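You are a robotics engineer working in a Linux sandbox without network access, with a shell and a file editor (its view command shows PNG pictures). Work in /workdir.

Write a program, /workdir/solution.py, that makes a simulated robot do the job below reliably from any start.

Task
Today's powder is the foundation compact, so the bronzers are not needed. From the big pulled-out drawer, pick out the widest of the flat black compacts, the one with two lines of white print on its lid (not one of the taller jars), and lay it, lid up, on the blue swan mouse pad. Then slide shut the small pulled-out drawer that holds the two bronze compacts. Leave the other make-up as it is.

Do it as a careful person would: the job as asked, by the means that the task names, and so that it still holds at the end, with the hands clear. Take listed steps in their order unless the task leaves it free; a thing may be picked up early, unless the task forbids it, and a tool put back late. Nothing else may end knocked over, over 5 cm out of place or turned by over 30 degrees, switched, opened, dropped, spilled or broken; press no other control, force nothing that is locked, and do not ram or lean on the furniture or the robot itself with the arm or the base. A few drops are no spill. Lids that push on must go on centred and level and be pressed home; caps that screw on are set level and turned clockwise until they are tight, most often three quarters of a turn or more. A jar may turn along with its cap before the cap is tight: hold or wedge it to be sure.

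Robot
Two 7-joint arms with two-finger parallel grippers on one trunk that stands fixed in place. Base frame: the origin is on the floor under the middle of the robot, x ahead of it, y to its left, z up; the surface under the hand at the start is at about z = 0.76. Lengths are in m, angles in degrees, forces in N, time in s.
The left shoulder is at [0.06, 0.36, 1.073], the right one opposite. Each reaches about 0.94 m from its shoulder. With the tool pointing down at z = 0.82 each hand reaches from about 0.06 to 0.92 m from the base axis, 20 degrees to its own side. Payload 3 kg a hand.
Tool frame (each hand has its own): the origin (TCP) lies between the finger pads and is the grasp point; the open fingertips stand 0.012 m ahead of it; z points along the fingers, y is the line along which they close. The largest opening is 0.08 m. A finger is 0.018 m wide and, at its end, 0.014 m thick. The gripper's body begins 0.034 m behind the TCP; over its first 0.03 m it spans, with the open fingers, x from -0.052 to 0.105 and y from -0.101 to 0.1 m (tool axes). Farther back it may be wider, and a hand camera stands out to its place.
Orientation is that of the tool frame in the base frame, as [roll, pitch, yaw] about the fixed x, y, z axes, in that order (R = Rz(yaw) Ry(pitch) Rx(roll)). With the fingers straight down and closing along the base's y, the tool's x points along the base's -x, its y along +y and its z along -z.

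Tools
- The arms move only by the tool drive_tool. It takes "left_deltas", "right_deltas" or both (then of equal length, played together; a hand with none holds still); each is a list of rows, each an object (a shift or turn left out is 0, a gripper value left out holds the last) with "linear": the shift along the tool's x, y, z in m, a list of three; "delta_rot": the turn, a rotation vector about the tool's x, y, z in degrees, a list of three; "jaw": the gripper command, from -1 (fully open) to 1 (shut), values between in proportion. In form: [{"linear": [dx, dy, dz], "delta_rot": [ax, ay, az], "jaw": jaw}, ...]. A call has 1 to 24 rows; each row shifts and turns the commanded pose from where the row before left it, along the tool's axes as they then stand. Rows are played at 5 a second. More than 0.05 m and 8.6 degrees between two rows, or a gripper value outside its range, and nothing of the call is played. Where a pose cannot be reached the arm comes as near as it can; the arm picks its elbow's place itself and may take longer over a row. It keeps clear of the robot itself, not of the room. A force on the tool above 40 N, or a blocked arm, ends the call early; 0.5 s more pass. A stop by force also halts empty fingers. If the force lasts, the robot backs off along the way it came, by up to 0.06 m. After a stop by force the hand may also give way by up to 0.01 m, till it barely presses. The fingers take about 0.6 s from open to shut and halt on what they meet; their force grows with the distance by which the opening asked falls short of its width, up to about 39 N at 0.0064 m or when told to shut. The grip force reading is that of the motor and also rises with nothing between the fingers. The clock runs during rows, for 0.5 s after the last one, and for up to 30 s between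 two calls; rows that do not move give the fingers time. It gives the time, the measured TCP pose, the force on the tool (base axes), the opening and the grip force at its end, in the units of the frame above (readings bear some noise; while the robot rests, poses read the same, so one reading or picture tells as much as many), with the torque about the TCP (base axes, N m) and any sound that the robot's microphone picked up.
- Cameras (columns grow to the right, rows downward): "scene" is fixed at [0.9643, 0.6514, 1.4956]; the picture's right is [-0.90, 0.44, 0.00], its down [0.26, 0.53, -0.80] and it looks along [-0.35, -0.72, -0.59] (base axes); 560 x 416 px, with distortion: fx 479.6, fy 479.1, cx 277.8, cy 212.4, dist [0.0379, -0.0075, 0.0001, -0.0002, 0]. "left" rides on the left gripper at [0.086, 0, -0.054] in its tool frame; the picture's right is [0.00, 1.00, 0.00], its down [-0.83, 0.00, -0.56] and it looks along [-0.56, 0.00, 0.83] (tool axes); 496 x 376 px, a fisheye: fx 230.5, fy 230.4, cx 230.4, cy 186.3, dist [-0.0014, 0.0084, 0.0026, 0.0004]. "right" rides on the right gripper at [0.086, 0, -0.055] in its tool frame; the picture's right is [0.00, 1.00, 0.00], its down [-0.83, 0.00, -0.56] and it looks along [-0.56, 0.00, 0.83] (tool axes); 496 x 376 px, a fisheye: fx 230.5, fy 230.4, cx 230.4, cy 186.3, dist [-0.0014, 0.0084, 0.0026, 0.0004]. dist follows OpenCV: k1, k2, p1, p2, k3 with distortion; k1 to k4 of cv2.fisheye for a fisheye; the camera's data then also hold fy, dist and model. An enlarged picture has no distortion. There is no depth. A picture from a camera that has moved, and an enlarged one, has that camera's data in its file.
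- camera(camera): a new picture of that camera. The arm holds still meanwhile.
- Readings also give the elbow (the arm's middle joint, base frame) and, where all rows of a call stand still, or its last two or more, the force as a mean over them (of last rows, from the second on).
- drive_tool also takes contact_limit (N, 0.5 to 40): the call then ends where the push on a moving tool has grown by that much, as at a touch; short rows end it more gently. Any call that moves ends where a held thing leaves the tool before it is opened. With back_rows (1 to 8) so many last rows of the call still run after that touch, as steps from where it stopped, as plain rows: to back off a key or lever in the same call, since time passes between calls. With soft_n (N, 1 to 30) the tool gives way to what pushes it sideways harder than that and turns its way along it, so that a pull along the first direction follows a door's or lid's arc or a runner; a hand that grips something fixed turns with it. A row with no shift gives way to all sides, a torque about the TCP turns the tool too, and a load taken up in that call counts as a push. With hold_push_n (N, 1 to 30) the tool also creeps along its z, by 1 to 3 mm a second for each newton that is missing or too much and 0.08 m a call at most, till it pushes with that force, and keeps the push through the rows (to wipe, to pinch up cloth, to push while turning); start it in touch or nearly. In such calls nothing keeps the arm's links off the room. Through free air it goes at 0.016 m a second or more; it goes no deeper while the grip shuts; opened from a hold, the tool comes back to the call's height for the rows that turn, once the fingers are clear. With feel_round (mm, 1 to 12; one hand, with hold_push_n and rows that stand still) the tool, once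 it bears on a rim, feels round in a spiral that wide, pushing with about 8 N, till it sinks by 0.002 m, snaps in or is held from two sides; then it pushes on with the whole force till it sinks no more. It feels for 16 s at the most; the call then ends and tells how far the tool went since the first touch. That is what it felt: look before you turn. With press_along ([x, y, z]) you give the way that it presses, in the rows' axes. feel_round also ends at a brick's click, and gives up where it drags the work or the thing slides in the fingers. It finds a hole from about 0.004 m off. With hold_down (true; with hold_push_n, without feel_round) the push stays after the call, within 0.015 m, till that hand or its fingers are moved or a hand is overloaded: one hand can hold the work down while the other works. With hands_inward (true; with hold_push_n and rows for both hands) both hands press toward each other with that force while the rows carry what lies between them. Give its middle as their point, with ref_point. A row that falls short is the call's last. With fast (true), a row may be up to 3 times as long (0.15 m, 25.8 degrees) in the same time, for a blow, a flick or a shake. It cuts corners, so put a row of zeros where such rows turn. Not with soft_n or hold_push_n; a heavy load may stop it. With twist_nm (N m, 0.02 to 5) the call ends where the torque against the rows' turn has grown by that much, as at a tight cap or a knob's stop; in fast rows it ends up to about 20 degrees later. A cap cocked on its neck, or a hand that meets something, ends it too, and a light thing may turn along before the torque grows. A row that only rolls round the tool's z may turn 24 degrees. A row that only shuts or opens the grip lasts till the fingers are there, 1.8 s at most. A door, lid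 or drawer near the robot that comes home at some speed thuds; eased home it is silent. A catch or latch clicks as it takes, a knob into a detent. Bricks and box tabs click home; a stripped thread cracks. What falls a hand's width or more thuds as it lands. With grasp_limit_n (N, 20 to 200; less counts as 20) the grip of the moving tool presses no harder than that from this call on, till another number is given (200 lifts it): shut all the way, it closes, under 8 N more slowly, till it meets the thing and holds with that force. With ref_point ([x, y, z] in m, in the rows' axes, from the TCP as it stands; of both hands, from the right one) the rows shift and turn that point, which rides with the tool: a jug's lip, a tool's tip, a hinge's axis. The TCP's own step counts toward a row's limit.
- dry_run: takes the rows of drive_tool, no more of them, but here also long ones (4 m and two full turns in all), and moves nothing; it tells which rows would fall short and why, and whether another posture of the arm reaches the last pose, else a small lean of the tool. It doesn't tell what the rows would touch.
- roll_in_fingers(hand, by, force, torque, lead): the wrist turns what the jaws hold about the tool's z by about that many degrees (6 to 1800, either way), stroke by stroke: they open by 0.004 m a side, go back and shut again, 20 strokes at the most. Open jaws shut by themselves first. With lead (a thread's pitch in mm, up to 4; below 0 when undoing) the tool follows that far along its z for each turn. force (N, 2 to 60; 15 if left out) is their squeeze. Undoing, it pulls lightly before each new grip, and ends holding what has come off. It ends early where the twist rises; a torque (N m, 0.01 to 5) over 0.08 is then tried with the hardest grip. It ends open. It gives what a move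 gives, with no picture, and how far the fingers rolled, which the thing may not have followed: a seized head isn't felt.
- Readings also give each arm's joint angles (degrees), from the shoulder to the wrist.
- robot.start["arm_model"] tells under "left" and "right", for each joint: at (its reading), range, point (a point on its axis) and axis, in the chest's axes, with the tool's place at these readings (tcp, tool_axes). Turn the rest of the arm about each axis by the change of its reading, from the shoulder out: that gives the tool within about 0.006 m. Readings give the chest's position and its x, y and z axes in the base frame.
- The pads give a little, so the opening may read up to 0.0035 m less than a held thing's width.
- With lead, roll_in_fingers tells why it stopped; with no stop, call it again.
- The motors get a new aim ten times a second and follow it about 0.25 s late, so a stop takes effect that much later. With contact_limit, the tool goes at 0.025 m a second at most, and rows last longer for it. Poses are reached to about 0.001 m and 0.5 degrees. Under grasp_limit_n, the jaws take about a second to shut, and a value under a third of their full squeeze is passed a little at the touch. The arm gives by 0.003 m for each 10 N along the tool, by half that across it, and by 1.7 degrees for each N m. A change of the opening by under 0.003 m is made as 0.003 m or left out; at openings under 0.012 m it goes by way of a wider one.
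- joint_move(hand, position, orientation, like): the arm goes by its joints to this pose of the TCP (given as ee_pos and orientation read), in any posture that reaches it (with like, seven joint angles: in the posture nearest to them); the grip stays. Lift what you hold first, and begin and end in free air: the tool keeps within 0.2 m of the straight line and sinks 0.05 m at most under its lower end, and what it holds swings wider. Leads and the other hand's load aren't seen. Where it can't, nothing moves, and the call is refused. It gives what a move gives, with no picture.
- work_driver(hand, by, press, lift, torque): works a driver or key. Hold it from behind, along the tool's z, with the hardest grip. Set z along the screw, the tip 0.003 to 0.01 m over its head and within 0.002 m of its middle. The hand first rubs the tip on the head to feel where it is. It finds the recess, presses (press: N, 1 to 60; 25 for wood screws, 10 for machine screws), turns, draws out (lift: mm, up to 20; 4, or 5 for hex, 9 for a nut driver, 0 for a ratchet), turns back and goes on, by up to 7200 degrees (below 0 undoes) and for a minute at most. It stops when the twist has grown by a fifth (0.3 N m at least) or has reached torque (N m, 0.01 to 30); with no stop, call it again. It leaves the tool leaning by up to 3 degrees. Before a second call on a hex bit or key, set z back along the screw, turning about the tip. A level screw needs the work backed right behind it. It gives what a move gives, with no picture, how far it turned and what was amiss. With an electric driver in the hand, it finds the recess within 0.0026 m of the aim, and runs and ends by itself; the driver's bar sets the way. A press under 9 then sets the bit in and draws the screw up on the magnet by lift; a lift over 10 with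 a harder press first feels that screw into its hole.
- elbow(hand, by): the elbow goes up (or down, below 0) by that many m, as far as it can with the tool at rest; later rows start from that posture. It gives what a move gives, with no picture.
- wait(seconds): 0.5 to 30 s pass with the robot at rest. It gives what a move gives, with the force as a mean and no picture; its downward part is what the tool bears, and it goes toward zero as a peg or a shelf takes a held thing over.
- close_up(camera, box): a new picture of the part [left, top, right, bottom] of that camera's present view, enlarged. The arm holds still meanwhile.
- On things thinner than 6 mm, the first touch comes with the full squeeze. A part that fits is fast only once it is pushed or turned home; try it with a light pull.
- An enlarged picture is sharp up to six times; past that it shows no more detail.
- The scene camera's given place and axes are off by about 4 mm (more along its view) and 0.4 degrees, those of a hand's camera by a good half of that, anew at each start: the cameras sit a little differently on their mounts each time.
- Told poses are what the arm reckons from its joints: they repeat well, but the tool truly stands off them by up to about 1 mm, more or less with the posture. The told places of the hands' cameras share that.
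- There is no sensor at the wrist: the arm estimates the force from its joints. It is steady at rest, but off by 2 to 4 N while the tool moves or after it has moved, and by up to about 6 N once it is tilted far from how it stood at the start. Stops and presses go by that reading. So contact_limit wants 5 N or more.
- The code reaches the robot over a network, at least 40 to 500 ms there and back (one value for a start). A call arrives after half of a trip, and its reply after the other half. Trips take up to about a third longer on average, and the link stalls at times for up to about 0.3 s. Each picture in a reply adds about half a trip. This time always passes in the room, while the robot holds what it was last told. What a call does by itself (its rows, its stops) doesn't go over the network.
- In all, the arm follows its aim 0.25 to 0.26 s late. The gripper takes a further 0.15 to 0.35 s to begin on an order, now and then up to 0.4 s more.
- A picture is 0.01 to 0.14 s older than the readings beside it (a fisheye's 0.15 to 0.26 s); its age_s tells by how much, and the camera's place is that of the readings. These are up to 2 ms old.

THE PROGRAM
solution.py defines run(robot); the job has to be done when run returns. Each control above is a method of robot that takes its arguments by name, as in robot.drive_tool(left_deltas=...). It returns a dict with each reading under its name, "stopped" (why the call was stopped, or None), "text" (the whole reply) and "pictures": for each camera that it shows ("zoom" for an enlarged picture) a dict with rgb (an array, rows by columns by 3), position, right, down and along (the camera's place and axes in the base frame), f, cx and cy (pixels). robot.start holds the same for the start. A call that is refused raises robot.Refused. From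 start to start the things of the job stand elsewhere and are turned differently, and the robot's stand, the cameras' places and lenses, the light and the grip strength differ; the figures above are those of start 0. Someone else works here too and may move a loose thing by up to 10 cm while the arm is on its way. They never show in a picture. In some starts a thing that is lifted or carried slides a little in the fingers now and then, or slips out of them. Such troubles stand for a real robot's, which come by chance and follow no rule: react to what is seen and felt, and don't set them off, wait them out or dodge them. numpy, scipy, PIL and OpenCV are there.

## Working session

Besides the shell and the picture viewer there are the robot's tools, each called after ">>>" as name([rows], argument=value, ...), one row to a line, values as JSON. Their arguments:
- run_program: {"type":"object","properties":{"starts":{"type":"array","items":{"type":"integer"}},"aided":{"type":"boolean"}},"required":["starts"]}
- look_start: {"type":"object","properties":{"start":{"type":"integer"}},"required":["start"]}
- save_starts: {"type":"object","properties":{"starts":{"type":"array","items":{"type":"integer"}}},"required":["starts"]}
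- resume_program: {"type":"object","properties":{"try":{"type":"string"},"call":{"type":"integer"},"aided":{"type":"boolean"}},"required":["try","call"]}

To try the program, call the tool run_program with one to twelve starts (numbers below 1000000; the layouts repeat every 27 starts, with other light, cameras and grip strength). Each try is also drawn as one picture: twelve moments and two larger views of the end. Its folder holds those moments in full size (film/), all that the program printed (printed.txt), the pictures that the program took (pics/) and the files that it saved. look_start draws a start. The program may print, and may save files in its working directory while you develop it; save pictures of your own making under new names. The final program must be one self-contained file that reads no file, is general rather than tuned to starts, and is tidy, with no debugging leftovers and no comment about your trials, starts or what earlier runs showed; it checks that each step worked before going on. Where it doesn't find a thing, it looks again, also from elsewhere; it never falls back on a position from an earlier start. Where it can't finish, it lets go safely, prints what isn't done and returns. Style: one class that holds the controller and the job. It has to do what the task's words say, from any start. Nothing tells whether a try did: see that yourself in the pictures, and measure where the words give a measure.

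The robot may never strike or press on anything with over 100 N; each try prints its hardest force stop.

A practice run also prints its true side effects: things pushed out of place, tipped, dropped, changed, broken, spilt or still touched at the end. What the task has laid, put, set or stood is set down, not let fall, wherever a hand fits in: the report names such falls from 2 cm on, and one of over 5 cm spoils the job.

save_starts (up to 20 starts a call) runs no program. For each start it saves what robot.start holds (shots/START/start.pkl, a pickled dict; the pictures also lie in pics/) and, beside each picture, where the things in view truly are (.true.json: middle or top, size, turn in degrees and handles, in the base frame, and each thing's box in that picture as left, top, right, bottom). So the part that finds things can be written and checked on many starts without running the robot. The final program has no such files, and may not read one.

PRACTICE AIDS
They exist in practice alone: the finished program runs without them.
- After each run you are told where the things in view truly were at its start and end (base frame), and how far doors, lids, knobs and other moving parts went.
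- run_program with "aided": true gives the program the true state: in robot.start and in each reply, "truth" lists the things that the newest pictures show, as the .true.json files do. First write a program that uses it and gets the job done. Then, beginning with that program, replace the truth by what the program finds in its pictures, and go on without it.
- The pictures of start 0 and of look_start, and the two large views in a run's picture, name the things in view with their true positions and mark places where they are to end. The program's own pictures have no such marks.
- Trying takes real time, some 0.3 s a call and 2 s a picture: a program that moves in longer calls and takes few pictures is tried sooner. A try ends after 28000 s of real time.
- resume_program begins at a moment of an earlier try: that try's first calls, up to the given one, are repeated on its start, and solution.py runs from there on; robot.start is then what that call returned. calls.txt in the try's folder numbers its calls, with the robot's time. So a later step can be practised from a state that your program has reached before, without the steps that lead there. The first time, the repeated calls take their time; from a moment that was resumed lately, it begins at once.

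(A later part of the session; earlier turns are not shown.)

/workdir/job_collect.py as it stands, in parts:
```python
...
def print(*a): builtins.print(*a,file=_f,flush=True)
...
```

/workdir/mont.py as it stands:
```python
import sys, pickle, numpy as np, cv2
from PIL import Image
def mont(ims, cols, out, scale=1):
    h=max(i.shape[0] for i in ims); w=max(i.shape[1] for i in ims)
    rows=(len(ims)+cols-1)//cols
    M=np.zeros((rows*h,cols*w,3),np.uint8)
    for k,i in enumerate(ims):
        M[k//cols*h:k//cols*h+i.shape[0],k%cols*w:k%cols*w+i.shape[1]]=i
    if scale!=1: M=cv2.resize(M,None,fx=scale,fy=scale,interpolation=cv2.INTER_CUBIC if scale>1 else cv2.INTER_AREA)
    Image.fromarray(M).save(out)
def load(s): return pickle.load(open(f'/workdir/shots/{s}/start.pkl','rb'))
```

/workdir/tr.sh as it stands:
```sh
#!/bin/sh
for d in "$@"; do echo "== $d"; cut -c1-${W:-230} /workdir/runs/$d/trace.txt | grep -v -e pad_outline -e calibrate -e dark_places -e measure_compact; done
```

```bash
cd /workdir && cat > ev.py <<'E'
# events of recorded runs: stops, losses, true places of the compact relative to its start
import sys,pickle,numpy as np
for run in sys.argv[1:]:
    L=pickle.load(open(f'/workdir/runs/{run}/rec.pkl','rb')); C=None; held={'left':False,'right':False}; out=[]; pad=None
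    for i,(n,k,r) in enumerate(L):
        T={t['name']:t for t in r.get('truth') or []}; c=T.get('large black compact')
        if c and C is None: C=np.array(c['centre'])*[1,1,0]
        rel=lambda p:np.round((np.array(p)-(C if C is not None else 0))*1e3).astype(int).tolist()
        p=T.get('swan mouse pad')
        if p:
            q=np.array(p.get('top',p.get('centre')))[:2]
            if pad is not None and np.linalg.norm(q-pad)>0.01: out.append(f'{i} PAD MOVED {pad}->{q}')
            pad=q
        if n!='drive_tool': continue
        h='left' if 'left_deltas' in k else 'right'; now=r[h+'_opening']>0.06 and r[h+'_grip_force']>8
        s=(r['stopped'] or '').split(':')[1][:24] if r['stopped'] and ':' in r['stopped'] else (r['stopped'] or '')
        if 'out of reach' in r['text']: s+=' OUT '+[l for l in r['text'].split('\n') if 'out of reach' in l][0][-70:]
        if s or now!=held[h]: out.append(f"{i}{h[0]} {'hold' if now else 'free'} {s} tcp{rel(r[h+'_ee_pos'])}"+(f" c{rel(c['centre'])} t{c.get('tilt')}" if c else ''))
        held[h]=now
    print(run,len(L),'\n   '+'\n   '.join(out))
E
python3 ev.py 015_start2 015_start8 015_start3 015_start4; W=140 ./tr.sh 015_start3 | grep -v -e black_lids -e knob
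```

```text
015_start2 85 
   33l hold  tcp[-1, 1, 787] c[0, 0, 778] t0
   42l hold  the force on the tool c tcp[-397, -360, 781] c[-397, -361, 770] t0
   43l free  tcp[-397, -360, 781] c[-397, -361, 770] t0
015_start8 86 
   35l hold  tcp[0, 2, 788] c[1, 0, 778] t0
   43l hold  the force on the tool c tcp[-325, -110, 782] c[-324, -111, 770] t0
   44l free  tcp[-325, -110, 782] c[-324, -111, 770] t0
015_start3 145 
   31l free  the force on the tool c tcp[1, 0, 840] c[0, 0, 778] t0
   47l free  the force on the tool c tcp[0, -2, 841] c[0, 0, 778] t0
   63l free  the force on the tool c tcp[-1, 0, 830] c[0, 0, 778] t0
   83l hold  tcp[-1, 0, 786] c[0, 0, 778] t0
   91l hold  the force on the tool c tcp[-344, -146, 783] c[-344, -148, 772] t3
   92l free  tcp[-345, -146, 783] c[-345, -149, 770] t0
015_start4 88 
   35l hold  tcp[-1, -1, 787] c[0, -1, 778] t0
   44l hold  the force on the tool c tcp[-416, -406, 782] c[-414, -406, 770] t0
   45l free  tcp[-416, -406, 782] c[-414, -406, 770] t0
== 015_start3
26 32.8 plan_grasp [[0.7686, 0.0238, 0.7858, -13.3836, 0.0],0.0060]
30 47.2 lid_shift [-0.0012, 0.001]
31 49.6 pick False
42 66.8 plan_grasp [[0.7685, 0.0239, 0.7859, -13.3781, 0.0],0.0055]
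46 81.3 lid_shift [-0.0012, 0.0012]
47 83.5 pick False
58 101.0 plan_grasp [[0.7684, 0.0239, 0.7868, -25.384, 0.0],0.0090]
62 115.8 lid_shift [-0.0018, 0.0012]
63 118.6 pick False
74 136.1 plan_grasp [[0.7683, 0.0239, 0.7852, -46.3841, 8.0],0.0060]
78 149.3 lid_shift [-0.0005, 0.0012]
83 159.1 pick True
83 159.1 way_clear [0.7522, 0.0077, 0.7882, -46.3841, 8.0]
84 160.8 landing [[0.424, -0.12, 0.779, -46.3841, 8.0],True]
90 171.3 carry None
92 176.4 set_down None
114 214.4 bronzers [0.93, -0.23, 1.0]
shift {left:[-0.0006, 0.0003, -0.0038],right:[0.0044, -0.0002, -0.0021]}
```

```bash
cd /workdir && ls && ls runs && wc -l parts/*.py && cat mk.sh ed.py dev.py tr.sh
```

```text
dev.py
ed.py
ev.py
job.py
job_collect.py
lib.py
mk.sh
mont.py
parts
pics
rec.py
runs
shots
showrec.py
solution.py
start0
tail.py
tr.sh
v
003_start4
004_start0
005_start0
006_start0
006_start13
007_start1
007_start10
007_start2
007_start3
007_start4
007_start5
007_start6
007_start7
007_start8
007_start9
008_start4
009_start1
009_start19
009_start2
009_start3
009_start5
009_start6
009_start7
009_start8
010_start8
011_start10
011_start13
011_start3
011_start5
012_start13
013_start13
013_start19
013_start22
013_start5
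014_start5
015_start2
015_start3
015_start4
015_start8
   40 parts/00_head.py
   73 parts/10_arm.py
   84 parts/20_cam.py
    8 parts/25_plan.py
  117 parts/30_stereo.py
   44 parts/35_table.py
   94 parts/40_grasp.py
   53 parts/45_knob.py
   93 parts/50_look.py
   94 parts/60_compact.py
   85 parts/70_drawer.py
  785 total
#!/bin/sh
# mk.sh            -> development build with tracing;  mk.sh final -> the program alone;  mk.sh FILE -> with a test hook
cd /workdir
if [ "$1" = final ]; then cat parts/*.py > solution.py; else cat parts/*.py rec.py tail.py $1 > solution.py; fi
python3 -c "import solution" && python3 -m pyflakes solution.py 2>/dev/null | grep -v redefinition
exit 0
def sub(p,*prs):
    p='/workdir/parts/'+p; s=open(p).read()
    for a,b in zip(prs[::2],prs[1::2]):
        assert a in s,(p,a)
        s=s.replace(a,b)
    open(p,'w').write(s)
def cut(p,a,b,new):
    p='/workdir/parts/'+p; s=open(p).read(); i=s.index(a); k=s.index(b,i) if b else len(s)
    open(p,'w').write(s[:i]+new+s[k:])
import sys,glob,pickle,time,numpy as np,cv2
sys.path.insert(0,'/workdir')
from mont import mont,load
np.set_printoptions(precision=4,suppress=True,linewidth=170)
src=''.join(open(f).read() for f in sorted(glob.glob('/workdir/parts/*.py')))
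exec(compile(src,'parts','exec'))
class Fake:
    def __init__(s,start): s.start=start
def job(run=None):
    return MakeUpJob(Fake(pickle.load(open(f'/workdir/runs/{run}/rec.pkl','rb'))[0][2] if run else load(0)))
def out(run): return pickle.load(open(f'/workdir/runs/{run}/out.pkl','rb'))
def u8(a): return np.clip(np.nan_to_num(a),0,255).astype(np.uint8)
import warnings; warnings.simplefilter('ignore')
def rec(run): return pickle.load(open(f'/workdir/runs/{run}/rec.pkl','rb'))
def lids(run): return pickle.load(open(f'/workdir/runs/{run}/lids.pkl','rb'))
def cloudpic(j,views,P,C,cell=0.00075,dim=3):
    P=P[np.argsort(P[:,2])]
    im=u8(j.plan_view(views[0],C,0.79,0.18,cell))//dim
    ij=np.round((P[:,:2]-C[:2]+0.18)/cell).astype(int); k=((ij>=0)&(ij<len(im))).all(1)
    col=cv2.applyColorMap(u8((P[k,2:]-0.752)/0.12*255),cv2.COLORMAP_TURBO)[:,0,::-1]
    im[ij[k,0],ij[k,1]]=col
    for q in ij[k][P[k,2]>0.85]: cv2.circle(im,(int(q[1]),int(q[0])),5,(255,0,0),1)
    return im
#!/bin/sh
for d in "$@"; do echo "== $d"; cut -c1-${W:-230} /workdir/runs/$d/trace.txt | grep -v -e pad_outline -e calibrate -e dark_places -e measure_compact; done
```

```bash
cd /workdir && cat parts/00_head.py parts/10_arm.py parts/20_cam.py parts/25_plan.py
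```

```text
"""Lay the widest flat black compact on the blue mouse pad, then shut the bronzers' drawer.

A pose is [x, y, z, yaw, lean]: the TCP in the base frame, the heading of the hand, and how far
the fingers lean from straight down toward that heading (metres and degrees).
"""
import itertools

import cv2
import numpy as np
from scipy import ndimage
from scipy.optimize import least_squares
from scipy.sparse.csgraph import connected_components
from scipy.spatial import cKDTree
from scipy.spatial.transform import Rotation


class MakeUpJob:
    TABLE = 0.76
    TABLE_MIDDLE = np.array([0.55, 0.0])
    SHOULDER = {"left": np.array([0.06, 0.36, 1.073]), "right": np.array([0.06, -0.36, 1.073])}
    PARK = {"left": [0.35, 0.70, 1.25, -40, 0], "right": [0.35, -0.70, 1.25, 40, 0]}
    SURVEY_STANDS = [(0.40, 0.2), (0.5, 0.3), (0.34, 0.1)]
    TRAVEL_HEIGHT = 1.08
    MAX_STRETCH = 0.712
    # The two notches between the shut finger pads, in the tool frame.
    NOTCHES = np.array([[0.009, 0.0, 0.003], [0.0, 0.0, -0.006]])
    # The hand as boxes in the tool frame: x from, x to, |y| from, |y| to, z of the leading face.
    BODY = [(-0.021, 0.021, -1, 0.102, -0.034), (-0.053, 0, -1, 0.017, -0.045), (0, 0.111, -1, 0.016, -0.048)]
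    OPEN_HAND = BODY + [(-0.009, 0.009, 0.036, 0.055, 0.012), (-0.01, 0.01, 0.036, 0.06, -0.01),
                        (-0.011, 0.011, 0.036, 0.067, -0.017)]
    THICKNESS = 0.02
    LEAST_RADIUS = 0.035

    def __init__(self, robot):
        self.robot = robot
        self.state = robot.start
        self.aim = {hand: self.measured(hand) for hand in self.SHOULDER}
        self.mount = {hand: self.mounted(hand) for hand in self.SHOULDER}
        self.lens_shift = {hand: np.zeros(3) for hand in self.SHOULDER}
        self.pad = None

    # ------------------------------------------------------------------ arms

    @staticmethod
    def rotation(yaw, lean):
        turn = Rotation.from_euler("ZY", [yaw, -lean], degrees=True).as_matrix()
        return turn @ np.diag([-1.0, 1.0, -1.0])

    def measured(self, hand):
        angles = self.state[hand + "_orientation"]
        return (np.array(self.state[hand + "_ee_pos"]),
                Rotation.from_euler("xyz", angles, degrees=True).as_matrix())

    def bearing(self, hand, point):
        away = np.asarray(point[:2]) - self.SHOULDER[hand][:2]
        return np.degrees(np.arctan2(away[1], away[0]))

    def pose(self, hand):
        """The commanded pose, its yaw counted the way that the wrist is wound."""
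        position, axes = self.aim[hand]
        yaw = np.arctan2(-axes[0, 1], axes[1, 1])
        lean = np.arctan2(axes[:2, 2] @ [np.cos(yaw), np.sin(yaw)], -axes[2, 2])
        wound = self.bearing(hand, position) + self.state[hand + "_joint angles"][6]
        yaw = wound + (np.degrees(yaw) - wound + 180) % 360 - 180
        return np.array([*position, yaw, np.degrees(lean)])

    def spare_reach(self, hand, pose):
        """How much farther the arm could stretch at this pose."""
        along = self.rotation(*pose[3:])[:, 2]
        wrist = np.asarray(pose[:3]) - 0.207 * along - self.SHOULDER[hand]
        return self.MAX_STRETCH - np.hypot(np.linalg.norm(np.cross(wrist, along)) - 0.088, wrist @ along)

    def within_reach(self, hand, pose):
        """The pose, drawn level toward the shoulder as far as the arm's length demands."""
        pose = np.array(pose, float)
        for _ in range(20):
            short = -self.spare_reach(hand, pose)
            if short < 1e-4:
                break
            back = self.SHOULDER[hand][:2] - pose[:2]
            pose[:2] += short * back / np.linalg.norm(back)
        return pose

    def move(self, hand, *poses, step=0.04, jaw=None, **options):
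        """Drive in straight lines through the poses. Returns why it stopped early, or None."""
        start, path = self.pose(hand), []
        for end in np.array(poses, float):
            count = max(np.linalg.norm(end[:3] - start[:3]) / step,
                        np.linalg.norm(end[3:] - start[3:]) / 7.5, 1)
            line = np.linspace(start, end, int(np.ceil(count)) + 1)[1:]
            path += [self.within_reach(hand, pose) for pose in line]
            start = end
        for first in range(0, len(path), 24):
            rows = []
            for pose in path[first:first + 24]:
                position, axes = self.aim[hand]
                self.aim[hand] = pose[:3], self.rotation(*pose[3:])
                turn = Rotation.from_matrix(axes.T @ self.aim[hand][1]).as_rotvec(degrees=True)
                rows.append({"linear": (axes.T @ (pose[:3] - position)).tolist(),
                             "delta_rot": turn.tolist()})
            if jaw is not None:
                rows[0]["jaw"] = jaw
            self.state = self.robot.drive_tool(**{hand + "_deltas": rows}, **options)
            if self.state["stopped"] or "out of reach" in self.state["text"]:
                self.aim[hand] = self.measured(hand)
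                return self.state["stopped"] or "out of reach"
        return None

    def set_jaw(self, hand, jaw):
        self.state = self.robot.drive_tool(**{hand + "_deltas": [{"jaw": jaw}]})

    def rest(self, seconds=1.0):
        self.state = self.robot.wait(seconds=seconds)

    # --------------------------------------------------------------- cameras

    @staticmethod
    def camera_axes(view):
        return np.array([view["right"], view["down"], view["along"]])

    def project(self, view, points):
        """Pixels of base-frame points."""
        local = (np.asarray(points) - view["position"]) @ self.camera_axes(view).T
        off_axis = np.hypot(local[..., 0], local[..., 1]) + 1e-12
        k = view.get("dist")
        if view.get("model") == "fisheye":
            angle = np.arctan2(off_axis, local[..., 2])
            radius = angle * np.polyval([k[3], k[2], k[1], k[0], 1], angle ** 2)
        else:
            radius = off_axis / np.maximum(local[..., 2], 1e-6)
            if k is not None:
                radius = radius * np.polyval([k[4], k[1], k[0], 1], np.minimum(radius ** 2, 1))
        focal = [view["f"], view.get("fy", view["f"])]
        return local[..., :2] * (radius / off_axis)[..., None] * focal + [view["cx"], view["cy"]]

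    def rays(self, view, pixels):
        """Unit directions through pixels of a close-up, which has no distortion."""
        flat = (np.asarray(pixels, float) - [view["cx"], view["cy"]]) / view["f"]
        rays = np.concatenate([flat, np.ones_like(flat[..., :1])], -1) @ self.camera_axes(view)
        return rays / np.linalg.norm(rays, axis=-1, keepdims=True)

    @staticmethod
    def meet(origins, rays):
        """The point nearest to all the lines, and its largest distance from one of them."""
        across = [np.eye(3) - np.outer(ray, ray) for ray in rays]
        point = np.linalg.solve(sum(across), sum(a @ o for a, o in zip(across, origins)))
        return point, max(np.linalg.norm(a @ (point - o)) for a, o in zip(across, origins))

    def corrected(self, camera, view):
        shift = self.aim[camera][1] @ self.lens_shift[camera] if camera in self.aim else 0.0
        return dict(view, position=np.array(view["position"]) + shift)

    def picture(self, camera):
        return self.corrected(camera, self.robot.camera(camera=camera)["pictures"][camera])

    def close_up(self, hand, point, half):
        """An enlarged picture of what lies within half metres of the point."""
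        self.rest()
        mount, axes = self.mount[hand], self.aim[hand][1]
        ray = axes.T @ (point - self.aim[hand][0]) - mount["position"]
        middle = self.project(mount, mount["position"] + ray)
        reach = mount["f"] * np.arctan(half / np.linalg.norm(ray))
        size = mount["rgb"].shape[1::-1]
        box = np.clip([middle - reach, middle + reach], 0, size).round().astype(int)
        reply = self.robot.close_up(camera=hand, box=box.ravel().tolist())
        return self.corrected(hand, reply["pictures"]["zoom"])

    def mounted(self, hand):
        """The hand's camera as it sits in the tool frame."""
        view, (position, axes) = self.state["pictures"][hand], self.measured(hand)
        turned = {key: axes.T @ view[key] for key in ("right", "down", "along")}
        return dict(view, position=axes.T @ (view["position"] - position), **turned)

    def calibrate(self, hand):
        """Find where the camera truly sits from the notches between the shut finger pads."""
        view = self.close_up(hand, self.aim[hand][0], 0.019)
        view = dict(view, **{key: self.mount[hand][key] for key in ("position", "right", "down", "along")})
        grey = cv2.GaussianBlur(view["rgb"].mean(2).astype(np.float32), (0, 0), 1.5)
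        around = cv2.medianBlur(grey.astype(np.uint8), 31).astype(np.float32)
        plain = cv2.blur(np.maximum(grey - around, 0), (41, 41)) < 2
        dips = np.maximum(around - grey, 0) * plain
        expected = self.project(view, self.NOTCHES)
        gap = int(expected[1, 1] - expected[0, 1])
        paired = np.minimum(dips[:-gap], ndimage.maximum_filter(dips, (25, 7))[gap:])
        rows, columns = np.indices(paired.shape)
        paired *= np.hypot(columns - expected[0, 0], rows - expected[0, 1]) < 100
        row, column = np.unravel_index(paired.argmax(), paired.shape)
        if paired[row, column] < 6:
            return
        pixels = []
        for top in (row - 18, row + gap - 18):
            patch = dips[top:top + 37, column - 18:column + 19]
            weights = np.maximum(patch - 0.4 * patch.max(), 0)
            pixels.append(np.add(ndimage.center_of_mass(weights)[::-1], [column - 18, top]))
        place, _ = self.meet(self.NOTCHES, self.rays(view, pixels))
        if np.linalg.norm(place - view["position"]) < 0.012:
            self.lens_shift[hand] = place - view["position"]

    def plan_view(self, view, middle, height, half, cell):
        """The picture as a map of the level plane at that height: rows along x, columns along y."""
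        steps = np.arange(-round(half / cell), round(half / cell) + 1) * cell
        x, y = np.meshgrid(middle[0] + steps, middle[1] + steps, indexing="ij")
        pixels = self.project(view, np.dstack([x, y, np.full_like(x, height)])).astype(np.float32)
        return cv2.remap(view["rgb"].astype(np.float32), pixels, None, cv2.INTER_LINEAR,
                         borderValue=(np.nan,) * 3)
```

```bash
cd /workdir && cat parts/30_stereo.py parts/35_table.py parts/40_grasp.py
```

```text
    # ------------------------------------------------------ heights and lids

    @staticmethod
    def blur(image, sigma):
        return cv2.GaussianBlur(image, (0, 0), sigma)

    def shade(self, view, middle, height, half, cell):
        """A plan view in log brightness, so that an edge counts the same in light and shadow."""
        return np.log(self.plan_view(view, middle, height, half, cell).max(2) + 25)

    def point_cloud(self, views):
        """Points on the edges and print that the views agree on, by sweeping a level plane upward."""
        eye = np.mean([view["position"] for view in views], 0)
        heights = self.TABLE + np.arange(-0.008, 0.125, 0.002)
        cells = 0.001 * (eye[2] - heights) / (eye[2] - self.TABLE - 0.04)
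        scores, crests = [], []
        for height, cell in zip(heights, cells):
            shades = [self.shade(view, eye, height, 190 * cell, cell) for view in views]
            fine = np.array([self.blur(shade, 0.7) - self.blur(shade, 1.8) for shade in shades])
            shared = self.blur(fine.mean(0) ** 2, 2.2)
            scores.append(np.nan_to_num(shared / (shared + self.blur(fine.var(0), 2.2) + 1e-5)))
            slope = np.nan_to_num(np.hypot(*np.gradient(self.blur(np.mean(shades, 0), 0.7))))
            crests.append((slope > 0.6 * ndimage.maximum_filter(slope, 9))
                          & (slope > 0.15 * ndimage.maximum_filter(slope, 21)))
        scores = np.array(scores)
        best = scores.argmax(0)
        rows, columns = np.indices(best.shape)
        good = (scores.max(0) > 0.7) & np.array(crests)[best, rows, columns]
        good &= (best > 0) & (best < len(heights) - 1)
        best, rows, columns = best[good], rows[good], columns[good]
        below, at, above = (scores[best + k, rows, columns] for k in (-1, 0, 1))
        between = 0.5 * (below - above) / np.minimum(below - 2 * at + above, -1e-6)
        cloud = np.column_stack([eye[0] + (rows - 190) * cells[best], eye[1] + (columns - 190) * cells[best],
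                                 heights[best] + 0.002 * between])
        cloth = cloud[cloud[:, 2] < self.TABLE + 0.008, 2]
        if len(cloth) > 300:
            cloud[:, 2] -= np.clip(np.percentile(cloth, 35) - self.TABLE, -0.004, 0.004)
        tree = cKDTree(cloud)
        _, groups = connected_components(tree.sparse_distance_matrix(tree, 0.004))
        return cloud[np.bincount(groups)[groups] >= 30]

    def dark_discs(self, views, middle, height):
        """Rough middles and radii of the round dark things that lie at about that height."""
        shades = np.array([self.shade(view, middle, height, 0.17, 0.001) for view in views])
        ground = np.nanpercentile(shades, 70)
        shade = self.blur(np.median(np.nan_to_num(shades, nan=ground), 0), 1.2)
        dark = (shade < ground - 0.4).astype(np.float32)
        slope = np.array(np.gradient(shade))
        slope /= np.maximum(np.hypot(*slope), 0.08)
        offsets = np.mgrid[-50:51, -50:51].astype(np.float32)
        distance = np.hypot(*offsets) + 1e-6
        radii, votes = np.arange(24, 47), []
        for radius in radii:
            ring, disc = np.exp(-(distance - radius) ** 2), 1.0 * (distance < radius - 2)
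            outward = sum(cv2.filter2D(s, -1, ring * o / distance / ring.sum()) for s, o in zip(slope, offsets))
            votes.append(outward * (cv2.filter2D(dark, -1, disc / disc.sum()) > 0.6))
        votes, discs = np.array(votes), []
        while votes.max() > 0.4:
            size, row, column = np.unravel_index(votes.argmax(), votes.shape)
            discs.append((middle[:2] + 0.001 * (np.array([row, column]) - 170), 0.001 * radii[size]))
            votes[:, max(row - 25, 0):row + 26, max(column - 25, 0):column + 26] = 0
        return discs

    def fit_rim(self, views, middle, radius, height):
        """The circle through a dark disc's outline in all the views and the points of its hinge and latch."""
        angles = np.radians(np.arange(0, 360, 2))
        spokes = np.column_stack([np.cos(angles), np.sin(angles)])
        samples = middle + spokes[:, None] * (radius + np.arange(-0.006, 0.006, 0.0002))[:, None]
        samples = np.dstack([samples, np.full(samples.shape[:2], height)])
        edges, sharp = [], []
        for view in views:
            pixels = self.project(view, samples).astype(np.float32)
            profile = cv2.remap(view["rgb"].max(2).astype(np.float32), pixels, None, cv2.INTER_LINEAR)
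            rise = ndimage.gaussian_filter1d(profile, 3, axis=1, order=1)
            sharp.append(rise.max(1) > 0.4 * np.percentile(rise.max(1), 75))
            edges.append(samples[np.arange(len(angles)), rise.argmax(1)])
        edges, sharp = np.array(edges), np.array(sharp)

        def beyond(circle):
            return np.linalg.norm(edges[..., :2] - circle[:2], axis=2) - circle[2]

        circle = least_squares(lambda c: beyond(c)[sharp], [*middle, radius], loss="cauchy", f_scale=0.0004).x
        if np.mean(sharp & (np.abs(beyond(circle)) < 0.0012)) < 0.35:
            return None, None
        proud = sharp & (beyond(circle) > 0.001)
        return circle, edges[proud & (proud.sum(0) > 1)]

    def black_lids(self, views, cloud):
        """Each round black thing under the views: the middle of its top, its radius and its print."""
        lids, eye = [], np.mean([view["position"] for view in views], 0)
        for middle, radius in self.dark_discs(views, eye, self.TABLE + 0.02):
            distance = np.linalg.norm(cloud[:, :2] - middle, axis=1)
            rim, face = cloud[np.abs(distance - radius) < 0.004, 2], cloud[distance < 0.65 * radius, 2]
            circle, tabs = self.fit_rim(views, middle, radius, np.median(rim)) if len(rim) > 40 else (None, None)
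            if circle is None:
                continue
            top = np.median(face) if len(face) > 30 else np.median(rim) + 0.007
            colours = np.array([self.plan_view(view, circle, top, 0.65 * circle[2], 0.0005) for view in views])
            red, green, blue = np.nanmedian(colours, (0, 1, 2)) + 10
            grey = np.nanmedian(colours.mean(3), 0)
            letters = np.mean(grey > ndimage.grey_opening(grey, 9) + 20)
            if red < 1.35 * min(green, blue):
                lids.append({"top": np.array([*circle[:2], top]), "radius": circle[2], "print": letters,
                             "tabs": tabs, "views": views, "cloud": cloud})
        return lids

    def lid_shift(self, lid, view):
        """How far the lid's print lies in a new picture from where it was measured, or None."""
        def lettering(views, half):
            plans = [self.plan_view(v, lid["top"], lid["top"][2], half, 0.00025).mean(2) for v in views]
            grey = np.nan_to_num(np.mean(plans, 0))
            return self.blur(grey, 2) - self.blur(grey, 7)
        match = cv2.matchTemplate(lettering([view], 0.034), lettering(lid["views"], 0.024), cv2.TM_CCOEFF_NORMED)
        if match.max() < 0.45:
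            return None
        return 0.00025 * (np.array(np.unravel_index(match.argmax(), match.shape)) - 40)

    # ------------------------------------------------------ the table's top

    def table_map(self, view, height):
        """The whole table in plan, its colours divided by those of the cloth."""
        colours = self.plan_view(view, self.TABLE_MIDDLE, height, 0.72, 0.004) + 4
        return colours / np.nanmedian(colours[125:205, 80:280], (0, 1))

    def table_point(self, cells):
        return self.TABLE_MIDDLE + 0.004 * (np.asarray(cells) - 180)

    def pad_outline(self, views):
        """The corners of the blue pad from what the views together show of it, or None."""
        blue = np.zeros((361, 361), bool)
        for view in views:
            colours = self.table_map(view, self.TABLE + 0.004)
            red, green, cold = np.moveaxis(colours, -1, 0)
            blue |= (cold > 1.7 * red) & (cold > 1.25 * green) & (cold > 0.2)
        blue = ndimage.binary_opening(blue, np.ones((2, 2)))
        patches, count = ndimage.label(ndimage.binary_dilation(blue, iterations=5))
        sizes = ndimage.sum(blue, patches, np.arange(count + 1))
        if sizes.max() < 250:
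            return None
        cells = np.argwhere(blue & (patches == sizes.argmax())).astype(np.float32)
        return self.table_point(cv2.boxPoints(cv2.minAreaRect(cells)))

    @staticmethod
    def depth_inside(outline, point):
        return cv2.pointPolygonTest(np.float32(outline), (float(point[0]), float(point[1])), True)

    def dark_places(self, views):
        """Where the views agree that something black lies on the table, the biggest heap first."""
        votes, seen = 0, 0
        for view in views:
            brightness = self.table_map(view, self.TABLE + 0.03).max(2)
            patches, _ = ndimage.label(brightness < 0.4)
            votes += (patches > 0) & ~np.isin(patches, patches[:90])
            seen += np.isfinite(brightness)
        darkness, places = self.blur((votes / np.maximum(seen, 2)) ** 2, 8), []
        while len(places) < 4 and darkness.max() > 0.04:
            row, column = np.unravel_index(darkness.argmax(), darkness.shape)
            places.append(self.table_point([row, column]))
            darkness[max(row - 35, 0):row + 36, max(column - 35, 0):column + 36] = 0
        return places

    # -------------------------------------------------------- grasp planning

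    def obstacles(self, lid):
        """The tops of whatever stands round the compact."""
        cloud, floor = lid["cloud"], lid["top"][2] - self.THICKNESS
        distance = np.linalg.norm(cloud[:, :2] - lid["top"][:2], axis=1)
        own = (distance < lid["radius"] + 0.0035) & (cloud[:, 2] < lid["top"][2] + 0.01)
        tops = cloud[~own & (cloud[:, 2] > floor + 0.005)]
        return tops[np.unique(np.round(tops / 0.002), axis=0, return_index=True)[1]]

    def hand_gaps(self, pose, tops, boxes):
        """How far each obstacle stands from the room that the hand sweeps on its way in; below 0 inside."""
        columns = np.array([tops] * 3)
        columns[..., 2] -= [[0], [0.5], [1]] * np.maximum(tops[:, 2] - pose[2] + 0.012, 0)
        x, y, z = np.moveaxis((columns - pose[:3]) @ self.rotation(*pose[3:]), -1, 0)
        gaps = []
        for x_low, x_high, y_low, y_high, z_tip in boxes:
            out = np.array([np.maximum(x_low - x, x - x_high),
                            np.maximum(y_low - np.abs(y), np.abs(y) - y_high), z - z_tip])
            gaps.append(np.linalg.norm(np.maximum(out, 0), axis=0) + np.minimum(out.max(0), 0))
        return np.min(gaps, (0, 1))

    @staticmethod
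    def clearance(gaps):
        """The least of the gaps, leaving out a few that may be stray points."""
        return np.partition(np.append(gaps, [1.0] * 6), 5)[5]

    def plan_grasp(self, hand, lid, tops, failed):
        """The reachable grasp across the compact that leaves the hand the most room, and that room."""
        top, options = lid["top"], []
        tops = np.concatenate([tops[np.linalg.norm(tops[:, :2] - top[:2], axis=1) < 0.14], lid["tabs"]])
        stances = itertools.product(np.arange(-180, 91, 3), np.arange(-24, 25, 4), (0.0065, 0.004))
        for wind, lean, depth in stances:
            pose = np.array([*top[:2], top[2] - depth, self.bearing(hand, top) + wind, lean])
            tries = sum(np.linalg.norm(p[:2] - top[:2]) < 0.01 and abs(p[3] - pose[3]) < 10 for p in failed)
            if tries > 1 or self.spare_reach(hand, pose) < 0:
                continue
            gaps = self.hand_gaps(pose, tops, self.OPEN_HAND)
            room = self.clearance(gaps)
            crowding = np.log1p(np.exp(-np.maximum(gaps, 0) / 0.003).sum())
            merit = 1000 * min(room, 0.004 + 0.1 * room) + 600 * depth - crowding - 0.1 * abs(lean) - 0.005 * abs(wind)
            options.append((merit, room, pose))
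        _, room, pose = max(options, key=lambda option: option[0], default=(0, -1.0, None))
        return pose, room

    def way_clear(self, hand, held, radius, tops):
        """The pose, a short level shift away, from which the compact rises free of its neighbours."""
        tops = tops[np.linalg.norm(tops[:, :2] - held[:2], axis=1) < 0.17]

        def room(pose):
            beside = np.linalg.norm(tops[:, :2] - pose[:2], axis=1) - radius
            return np.array([self.clearance(beside), self.clearance(self.hand_gaps(pose, tops, self.OPEN_HAND))])

        least = np.minimum(room(held) - 0.0007, [0.002, 0.004])
        best, merit = held, min(room(held)[0], 0.02)
        for heading in np.radians(np.arange(0, 360, 10)):
            for length in np.arange(0.004, 0.05, 0.004):
                pose = held + length * np.array([np.cos(heading), np.sin(heading), 0, 0, 0])
                free = room(pose)
                if (free < least).any() or self.spare_reach(hand, pose) < 0:
                    break
                if min(free[0], 0.02) - 0.05 * length > merit:
                    best, merit = pose, min(free[0], 0.02) - 0.05 * length
        return best

    @staticmethod
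    def off_line(points, start, end):
        """Level distances of points from a stretch of straight line."""
        line, away = end[:2] - start[:2], points[:, :2] - start[:2]
        share = np.clip(away @ line / (line @ line + 1e-12), 0, 1)
        return np.linalg.norm(away - share[:, None] * line, axis=1)

    def route(self, start, goal, radius, tops):
        """Poses from start to goal that clear the obstacles and otherwise keep the compact low."""
        corners, tall = [start, goal], tops[:, 2] > self.TABLE + 0.06
        if np.sum(self.off_line(tops[tall], start, goal) < radius) > 15:
            lanes = [[start, start + [-0.04, side, 0, 0, 0], start + [-0.19, side, 0, 0, 0]]
                     for side in np.arange(-0.06, 0.061, 0.002)]
            corners[:1] = min(lanes, key=lambda lane: sum(
                np.maximum(radius + 0.008 - self.off_line(tops[~tall], a, b), 0).sum()
                for a, b in zip(lane, lane[1:])))
        path = [start]
        for a, b in zip(corners, corners[1:]):
            count = max(np.linalg.norm(b[:2] - a[:2]) / 0.012, abs(b[3] - a[3]) / 4, 1)
            path += list(np.linspace(a, b, int(np.ceil(count)) + 1)[1:])
        path, height = np.array(path), goal[2]
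        for pose in path[::-1]:
            distance = np.linalg.norm(tops[:, :2] - pose[:2], axis=1)
            needed = np.where(distance < radius + 0.035, tops[:, 2] + 0.028, tops[:, 2] - 0.012)
            pose[2] = height = max(height, -self.clearance(-needed[distance < 0.135]))
        for before, pose in zip(path, path[1:]):
            pose[2] = max(pose[2], before[2] - 0.012)
        return path
```

```bash
cd /workdir && cat parts/45_knob.py parts/50_look.py parts/60_compact.py parts/70_drawer.py
```

```text
    # --------------------------------------------------- bronzers and knobs

    def bronzers(self, views):
        """The middle of the biggest bronze mass that the views agree on, or None."""
        grid = np.moveaxis(np.mgrid[0.5:1.15:0.01, -0.6:0.6:0.01, 0.8:1.15:0.01], 0, -1)
        votes = []
        for view in views:
            colours = view["rgb"] + 5.0
            lit = colours[colours.max(2) > np.percentile(colours.max(2), 50)]
            red, green, blue = np.moveaxis(colours / np.median(lit, 0), -1, 0)
            bronze = (red > 1.25 * green) & (green > 1.1 * blue) & (red > 1.55 * blue) & (red > 0.3)
            pixels = self.project(view, grid)
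            votes.append(ndimage.map_coordinates(1.0 * bronze, [pixels[..., 1], pixels[..., 0]], order=1))
        mass = ndimage.gaussian_filter(np.prod(votes, 0), (3, 3, 1))
        return grid[np.unravel_index(mass.argmax(), mass.shape)] if mass.max() > 0.1 else None

    def ovals(self, view):
        """Ray and apparent width of each dark grey oval in a close-up."""
        colours = self.blur(view["rgb"].astype(np.float32), 1.0)
        colours /= np.percentile(colours, 70, axis=(0, 1))
        found = []
        for level in np.arange(0.85, 0.25, -0.04):
            dark = cv2.morphologyEx(np.uint8(colours.max(2) < level), cv2.MORPH_OPEN, np.ones((5, 5)))
            for outline in cv2.findContours(dark, cv2.RETR_LIST, cv2.CHAIN_APPROX_NONE)[0]:
                if not 50 < len(outline) < 400:
                    continue
                inside = cv2.fillConvexPoly(np.zeros_like(dark), cv2.convexHull(outline), 1)
                if cv2.contourArea(outline) < 0.78 * inside.sum():
                    continue
                outline = cv2.findContours(inside, cv2.RETR_EXTERNAL, cv2.CHAIN_APPROX_NONE)[0][0]
                middle, (short, long), angle = cv2.fitEllipse(outline)
                spin = Rotation.from_euler("z", angle, degrees=True).as_matrix()[:2, :2]
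                off = np.linalg.norm((outline[:, 0] - middle) @ spin / [short / 2, long / 2], axis=1).std()
                tint = np.median(colours[inside > 0], 0)
                if off < 0.06 and 1.2 < long / short < 4 and abs(angle - 90) < 35 and tint.max() < 1.3 * tint.min():
                    ends = self.rays(view, middle + np.outer([-0.5, 0.5], long * spin[:, 1]))
                    found.append((self.rays(view, middle), np.linalg.norm(ends[1] - ends[0]), off))
        ovals = []
        for ray, width, _ in sorted(found, key=lambda oval: oval[2]):
            if all(np.linalg.norm(ray - other) > 0.4 * width for other, _ in ovals):
                ovals.append((ray, width))
        return ovals

    def knobs(self, views):
        """The places of the drawer knobs that two close-ups both show."""
        origins, knobs = [view["position"] for view in views], []
        for pair in itertools.product(*(self.ovals(view) for view in views)):
            point, miss = self.meet(origins, [ray for ray, _ in pair])
            widths = [width * (point - origin) @ ray for origin, (ray, width) in zip(origins, pair)]
            if miss < 0.0025 and 0.022 < min(widths) and max(widths) < min(0.055, 1.25 * min(widths)):
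                knobs.append(point)
        return np.reshape(knobs, (-1, 3))

    # -------------------------------------------------------------- looking

    def rise(self, hand):
        """Draw the hand back along its fingers, then up to where it can travel freely."""
        pose = self.pose(hand)
        if pose[2] < self.TRAVEL_HEIGHT - 0.02:
            back = self.backed(pose, 0.04)
            self.move(hand, back, step=0.01)
            self.move(hand, [*back[:2], self.TRAVEL_HEIGHT, *back[3:]])

    def backed(self, pose, distance):
        return pose - distance * np.array([*self.rotation(*pose[3:])[:, 2], 0, 0])

    def park(self, hand):
        if np.linalg.norm(self.pose(hand)[:3] - self.PARK[hand][:3]) > 0.02:
            self.rise(hand)
            self.move(hand, self.PARK[hand])

    def take_turn(self, hand):
        """Get the other hand out of the way and this one up in free air."""
        self.park("right" if hand == "left" else "left")
        self.rise(hand)

    def nearer_hand(self, point):
        return "left" if point[1] > -0.06 else "right"

    def place_camera(self, hand, eye, yaw, lean):
        self.move(hand, [*(eye - self.rotation(yaw, lean) @ self.mount[hand]["position"]), yaw, lean], jaw=-1)

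    def look_down(self, hand, place, offset, height):
        """A close-up of the table round the place from nearly straight above it."""
        far = np.linalg.norm(place[:2] - self.SHOULDER[hand][:2]) > 0.52
        eye = np.array([*(place[:2] + offset), height])
        self.place_camera(hand, eye, self.bearing(hand, place) - 160 * far, -17)
        return self.close_up(hand, np.array([*place[:2], self.TABLE + 0.02]), 0.19)

    def all_cameras(self):
        self.rest(0.5)
        return [self.picture(camera) for camera in ("left", "right", "scene")]

    def survey(self, ahead, aside):
        """Pictures of the whole table with both hands high above it."""
        for hand, side in (("left", aside), ("right", aside - 0.6)):
            self.rise(hand)
            self.move(hand, [ahead, side, 1.22, 0, 0], jaw=-1)
        return self.all_cameras()

    def find_pad(self, views):
        """Update the pad's outline, looking from other places if these views show too little of it."""
        for stand in (None, *self.SURVEY_STANDS):
            outline = self.pad_outline(self.survey(*stand) if stand else views)
            if outline is not None and np.linalg.norm(outline[1:3] - outline[:2], axis=1).min() > 0.14:
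                self.pad = outline
                return
        raise RuntimeError("the blue mouse pad is nowhere to be seen")

    def measure_compact(self, place):
        """The widest flat black compact round the place, measured from three sides, or None."""
        for _ in range(3):
            hand = self.nearer_hand(place)
            self.take_turn(hand)
            views = [self.look_down(hand, place, 0.05 * np.array([np.cos(a), np.sin(a)]), 1.15)
                     for a in np.radians([75, -45, 195])]
            lids = [lid for lid in self.black_lids(views, self.point_cloud(views))
                    if lid["radius"] > self.LEAST_RADIUS and lid["top"][2] < self.TABLE + 0.043]
            if not lids:
                return None
            lid = dict(max(lids, key=lambda lid: lid["radius"]), hand=hand)
            if np.linalg.norm(lid["top"][:2] - place[:2]) < 0.045:
                break
            place = lid["top"]
        return lid

    def find_compact(self, place, views):
        """Look where the compact should be, then at every black thing on the table."""
        lid = None if place is None else self.measure_compact(place)
        for stand in self.SURVEY_STANDS:
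            if lid:
                break
            for heap in self.dark_places(views or self.survey(*stand)):
                hand = self.nearer_hand(heap)
                self.take_turn(hand)
                discs = self.dark_discs([self.look_down(hand, heap, [-0.05, 0], 1.27)], heap, self.TABLE + 0.025)
                for middle, radius in sorted(discs, key=lambda disc: -disc[1])[:2]:
                    if not lid and radius > self.LEAST_RADIUS:
                        lid = self.measure_compact(middle)
                if lid:
                    break
            views = None
        if not lid:
            raise RuntimeError("the wide black compact is nowhere to be seen")
        return lid

    # ---------------------------------------------------------- the compact

    def holds(self, hand):
        return self.state[hand + "_opening"] > 0.06 and self.state[hand + "_grip_force"] > 8

    def pick(self, hand, lid, grasp):
        """Straddle the compact and grip it. False if it has moved or the hand is in the way."""
        hover = self.backed(grasp, 0.075)
        self.move(hand, [*hover[:2], self.TRAVEL_HEIGHT, *hover[3:]], hover, jaw=-1)
        shift = self.lid_shift(lid, self.close_up(hand, lid["top"], 0.055))
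        if shift is None:
            return False
        grasp = grasp + [*shift, 0, 0, 0]
        if self.move(hand, self.backed(grasp, 0.022), step=0.005, contact_limit=7):
            return False
        self.rest()
        grasp[:2] += (self.aim[hand][0] - self.measured(hand)[0])[:2]
        self.move(hand, self.backed(grasp, 0.022))
        if self.move(hand, grasp, step=0.003, contact_limit=7):
            if self.measured(hand)[0][2] > grasp[2] + 0.005:
                return False
            self.move(hand, self.backed(self.pose(hand), 0.002))
        self.set_jaw(hand, 1)
        if self.holds(hand) and abs(self.state[hand + "_opening"] - 2 * lid["radius"]) < 0.006:
            return True
        self.set_jaw(hand, -1)
        return False

    def landing(self, hand, held, radius, tops):
        """Where to set the compact down: on the pad's middle, or short of it for the other hand to go on."""
        middle, options = self.pad.mean(0), []
        for turn in np.arange(-60, 61, 10):
            pose = np.array([*middle, self.TABLE + 0.019, held[3] + turn, held[4]])
            pose = self.within_reach(hand, pose)
            if -190 < pose[3] - self.bearing(hand, pose) < 100:
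                room = min(self.clearance(self.hand_gaps(pose, tops, self.OPEN_HAND)), 0.015)
                options.append((np.linalg.norm(pose[:2] - middle) - 5 * room + 0.0001 * abs(turn), pose))
        pose = min(options, key=lambda option: option[0])[1]
        on_pad = self.depth_inside(self.pad, pose) > radius + 0.015
        while not on_pad and self.depth_inside(self.pad, pose) > -radius - 0.01:
            pose[:2] += 0.01 * (held[:2] - middle) / np.linalg.norm(held[:2] - middle)
        return pose, on_pad

    def carry(self, hand, lid, tops):
        """Bring the gripped compact over its landing place, checking on arrival that the pad is still there."""
        radius, held = lid["radius"], self.pose(hand) + [0, 0, 0.003, 0, 0]
        self.move(hand, held, self.way_clear(hand, held, radius, tops), step=0.006)
        for _ in range(5):
            if not self.holds(hand):
                return
            goal, on_pad = self.landing(hand, self.pose(hand), radius, tops)
            if self.move(hand, *self.route(self.pose(hand), goal + [0, 0, 0.028, 0, 0], radius, tops), step=0.018):
                continue
            outline = self.pad_outline(self.all_cameras())
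            if not on_pad or outline is None or self.depth_inside(outline, goal) > radius + 0.015:
                return
            self.pad = outline

    def set_down(self, hand):
        """Lower the hand until what it holds rests on something, and let go."""
        touched = None
        while self.holds(hand):
            pose = self.pose(hand)
            stopped = self.move(hand, [*pose[:2], self.TABLE + 0.008, *pose[3:]], step=0.003, contact_limit=5)
            height = self.measured(hand)[0][2]
            if not stopped or height < self.TABLE + 0.024 or (touched and touched - height < 0.002):
                break
            touched = height
            self.move(hand, self.pose(hand) + [0, 0, 0.003, 0, 0])
        self.set_jaw(hand, -1)

    def lay_compact(self):
        views = self.survey(*self.SURVEY_STANDS[0])
        self.find_pad(views)
        place, failed = None, []
        for _ in range(12):
            lid = self.find_compact(place, views)
            hand, place, views = lid["hand"], lid["top"], None
            if self.depth_inside(self.pad, place) > -0.15:
                self.find_pad(self.all_cameras())
            if self.depth_inside(self.pad, place) > lid["radius"] + 0.008:
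                return
            tops = self.obstacles(lid)
            grasp, room = self.plan_grasp(hand, lid, tops, failed)
            if room < -0.002:
                raise RuntimeError("there is no room for the hand round the compact")
            if not self.pick(hand, lid, grasp):
                failed.append(grasp)
                continue
            self.carry(hand, lid, tops)
            self.set_down(hand)
            place = self.pose(hand)[:3]
        raise RuntimeError("the compact did not stay on the pad")

    # ----------------------------------------------------------- the drawer

    def find_bronzers(self, hand):
        for ahead, sides in ((0.52, (-0.3, 0.0)), (0.58, (-0.15, 0.12)), (0.58, (-0.5, -0.25))):
            views = []
            for side in sides:
                self.move(hand, [ahead, side, 1.33, 0, 20], jaw=-1)
                self.rest(0.5)
                views.append(self.picture(hand))
            bronze = self.bronzers(views)
            if bronze is not None:
                return bronze
        raise RuntimeError("the bronze compacts are nowhere to be seen")

    def find_knob(self, hand, guess):
        """The foremost knob near the guess, and where it would stand in line with the shut drawers' knobs."""
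        for back, up, spread in ((0.24, 0.18, 0.05), (0.27, 0.14, 0.07), (0.22, 0.22, 0.04), (0.3, 0.2, 0.09)):
            views = []
            for side in (-spread, spread):
                self.place_camera(hand, guess + [-back, side, up], 0, 20)
                views.append(self.close_up(hand, guess + [0.05, 0, 0], 0.13))
            knobs = self.knobs(views)
            near = knobs[(np.abs(knobs - guess) < [0.1, 0.06, 0.035]).all(1)]
            if len(near):
                knob = near[np.linalg.norm((near - guess) * [0.3, 1, 2], axis=1).argmin()]
                away = knobs - knob
                others = knobs[(np.abs(away[:, 1]) < 0.012 + 0.2 * np.abs(away[:, 0])) & (away[:, 0] > -0.02)
                               & (np.abs(away[:, 2]) > 0.03) & (np.abs(away[:, 2]) < 0.08)]
                if len(others):
                    return knob, np.array([*np.median(others[:, :2], 0), knob[2]])
        raise RuntimeError("the knob of the bronzers' drawer is not to be made out")

    def push_knob(self, hand, knob, home, extra):
        """Push the knob gently home with the shut fingertips; the unit is light, so go no farther."""
        line = home - knob if home[0] - knob[0] > 0.05 else np.array([1.0, 0, 0])
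        line = line / np.linalg.norm(line)
        heading = np.degrees(np.arctan2(line[1], line[0]))
        tip = 0.015 * line + [0, 0, 0.002]
        stances = [[*(home - tip + extra * line), heading + turn, lean]
                   for turn in np.arange(-14, 15, 2) for lean in np.arange(54, 80, 3)]
        end = np.array(max(stances, key=lambda pose: 1000 * min(self.spare_reach(hand, pose), 0)
                           - 0.1 * abs(pose[3] - heading) - 0.02 * pose[4]))
        before = np.array([*(knob - tip - 0.03 * line), *end[3:]])
        self.move(hand, before - [*(0.05 * line), 0, 0], jaw=1)
        self.move(hand, before, step=0.015)
        if not self.move(hand, end - [*(0.012 * line), 0, 0], step=0.005, contact_limit=8):
            self.move(hand, end, step=0.002, contact_limit=8)
        self.move(hand, self.pose(hand) - [*(0.08 * line), 0, 0], step=0.02)

    def shut_drawer(self):
        hand, extra = "right", 0.001
        self.take_turn(hand)
        knob, home = self.find_knob(hand, self.find_bronzers(hand) - [0.12, 0, -0.005])
        for _ in range(4):
            self.push_knob(hand, knob, home, extra)
            knob, home = self.find_knob(hand, home - [0.03, 0, 0])
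            if home[0] - knob[0] < 0.002:
                return
            extra += min(home[0] - knob[0], 0.004)
        if home[0] - knob[0] > 0.004:
            raise RuntimeError("the drawer does not go all the way in")

    # -------------------------------------------------------------- the job

    def run(self):
        steps = {"lay the compact on the mouse pad": self.lay_compact,
                 "shut the bronzers' drawer": self.shut_drawer}
        try:
            for hand in self.SHOULDER:
                self.set_jaw(hand, 1)
                self.calibrate(hand)
            for name in list(steps):
                steps[name]()
                del steps[name]
        except (RuntimeError, self.robot.Refused) as trouble:
            print(f"Not done: {'; '.join(steps)} ({trouble}).")
        for hand in self.SHOULDER:
            if self.holds(hand):
                self.set_down(hand)
            self.park(hand)


def run(robot):
    MakeUpJob(robot).run()
```

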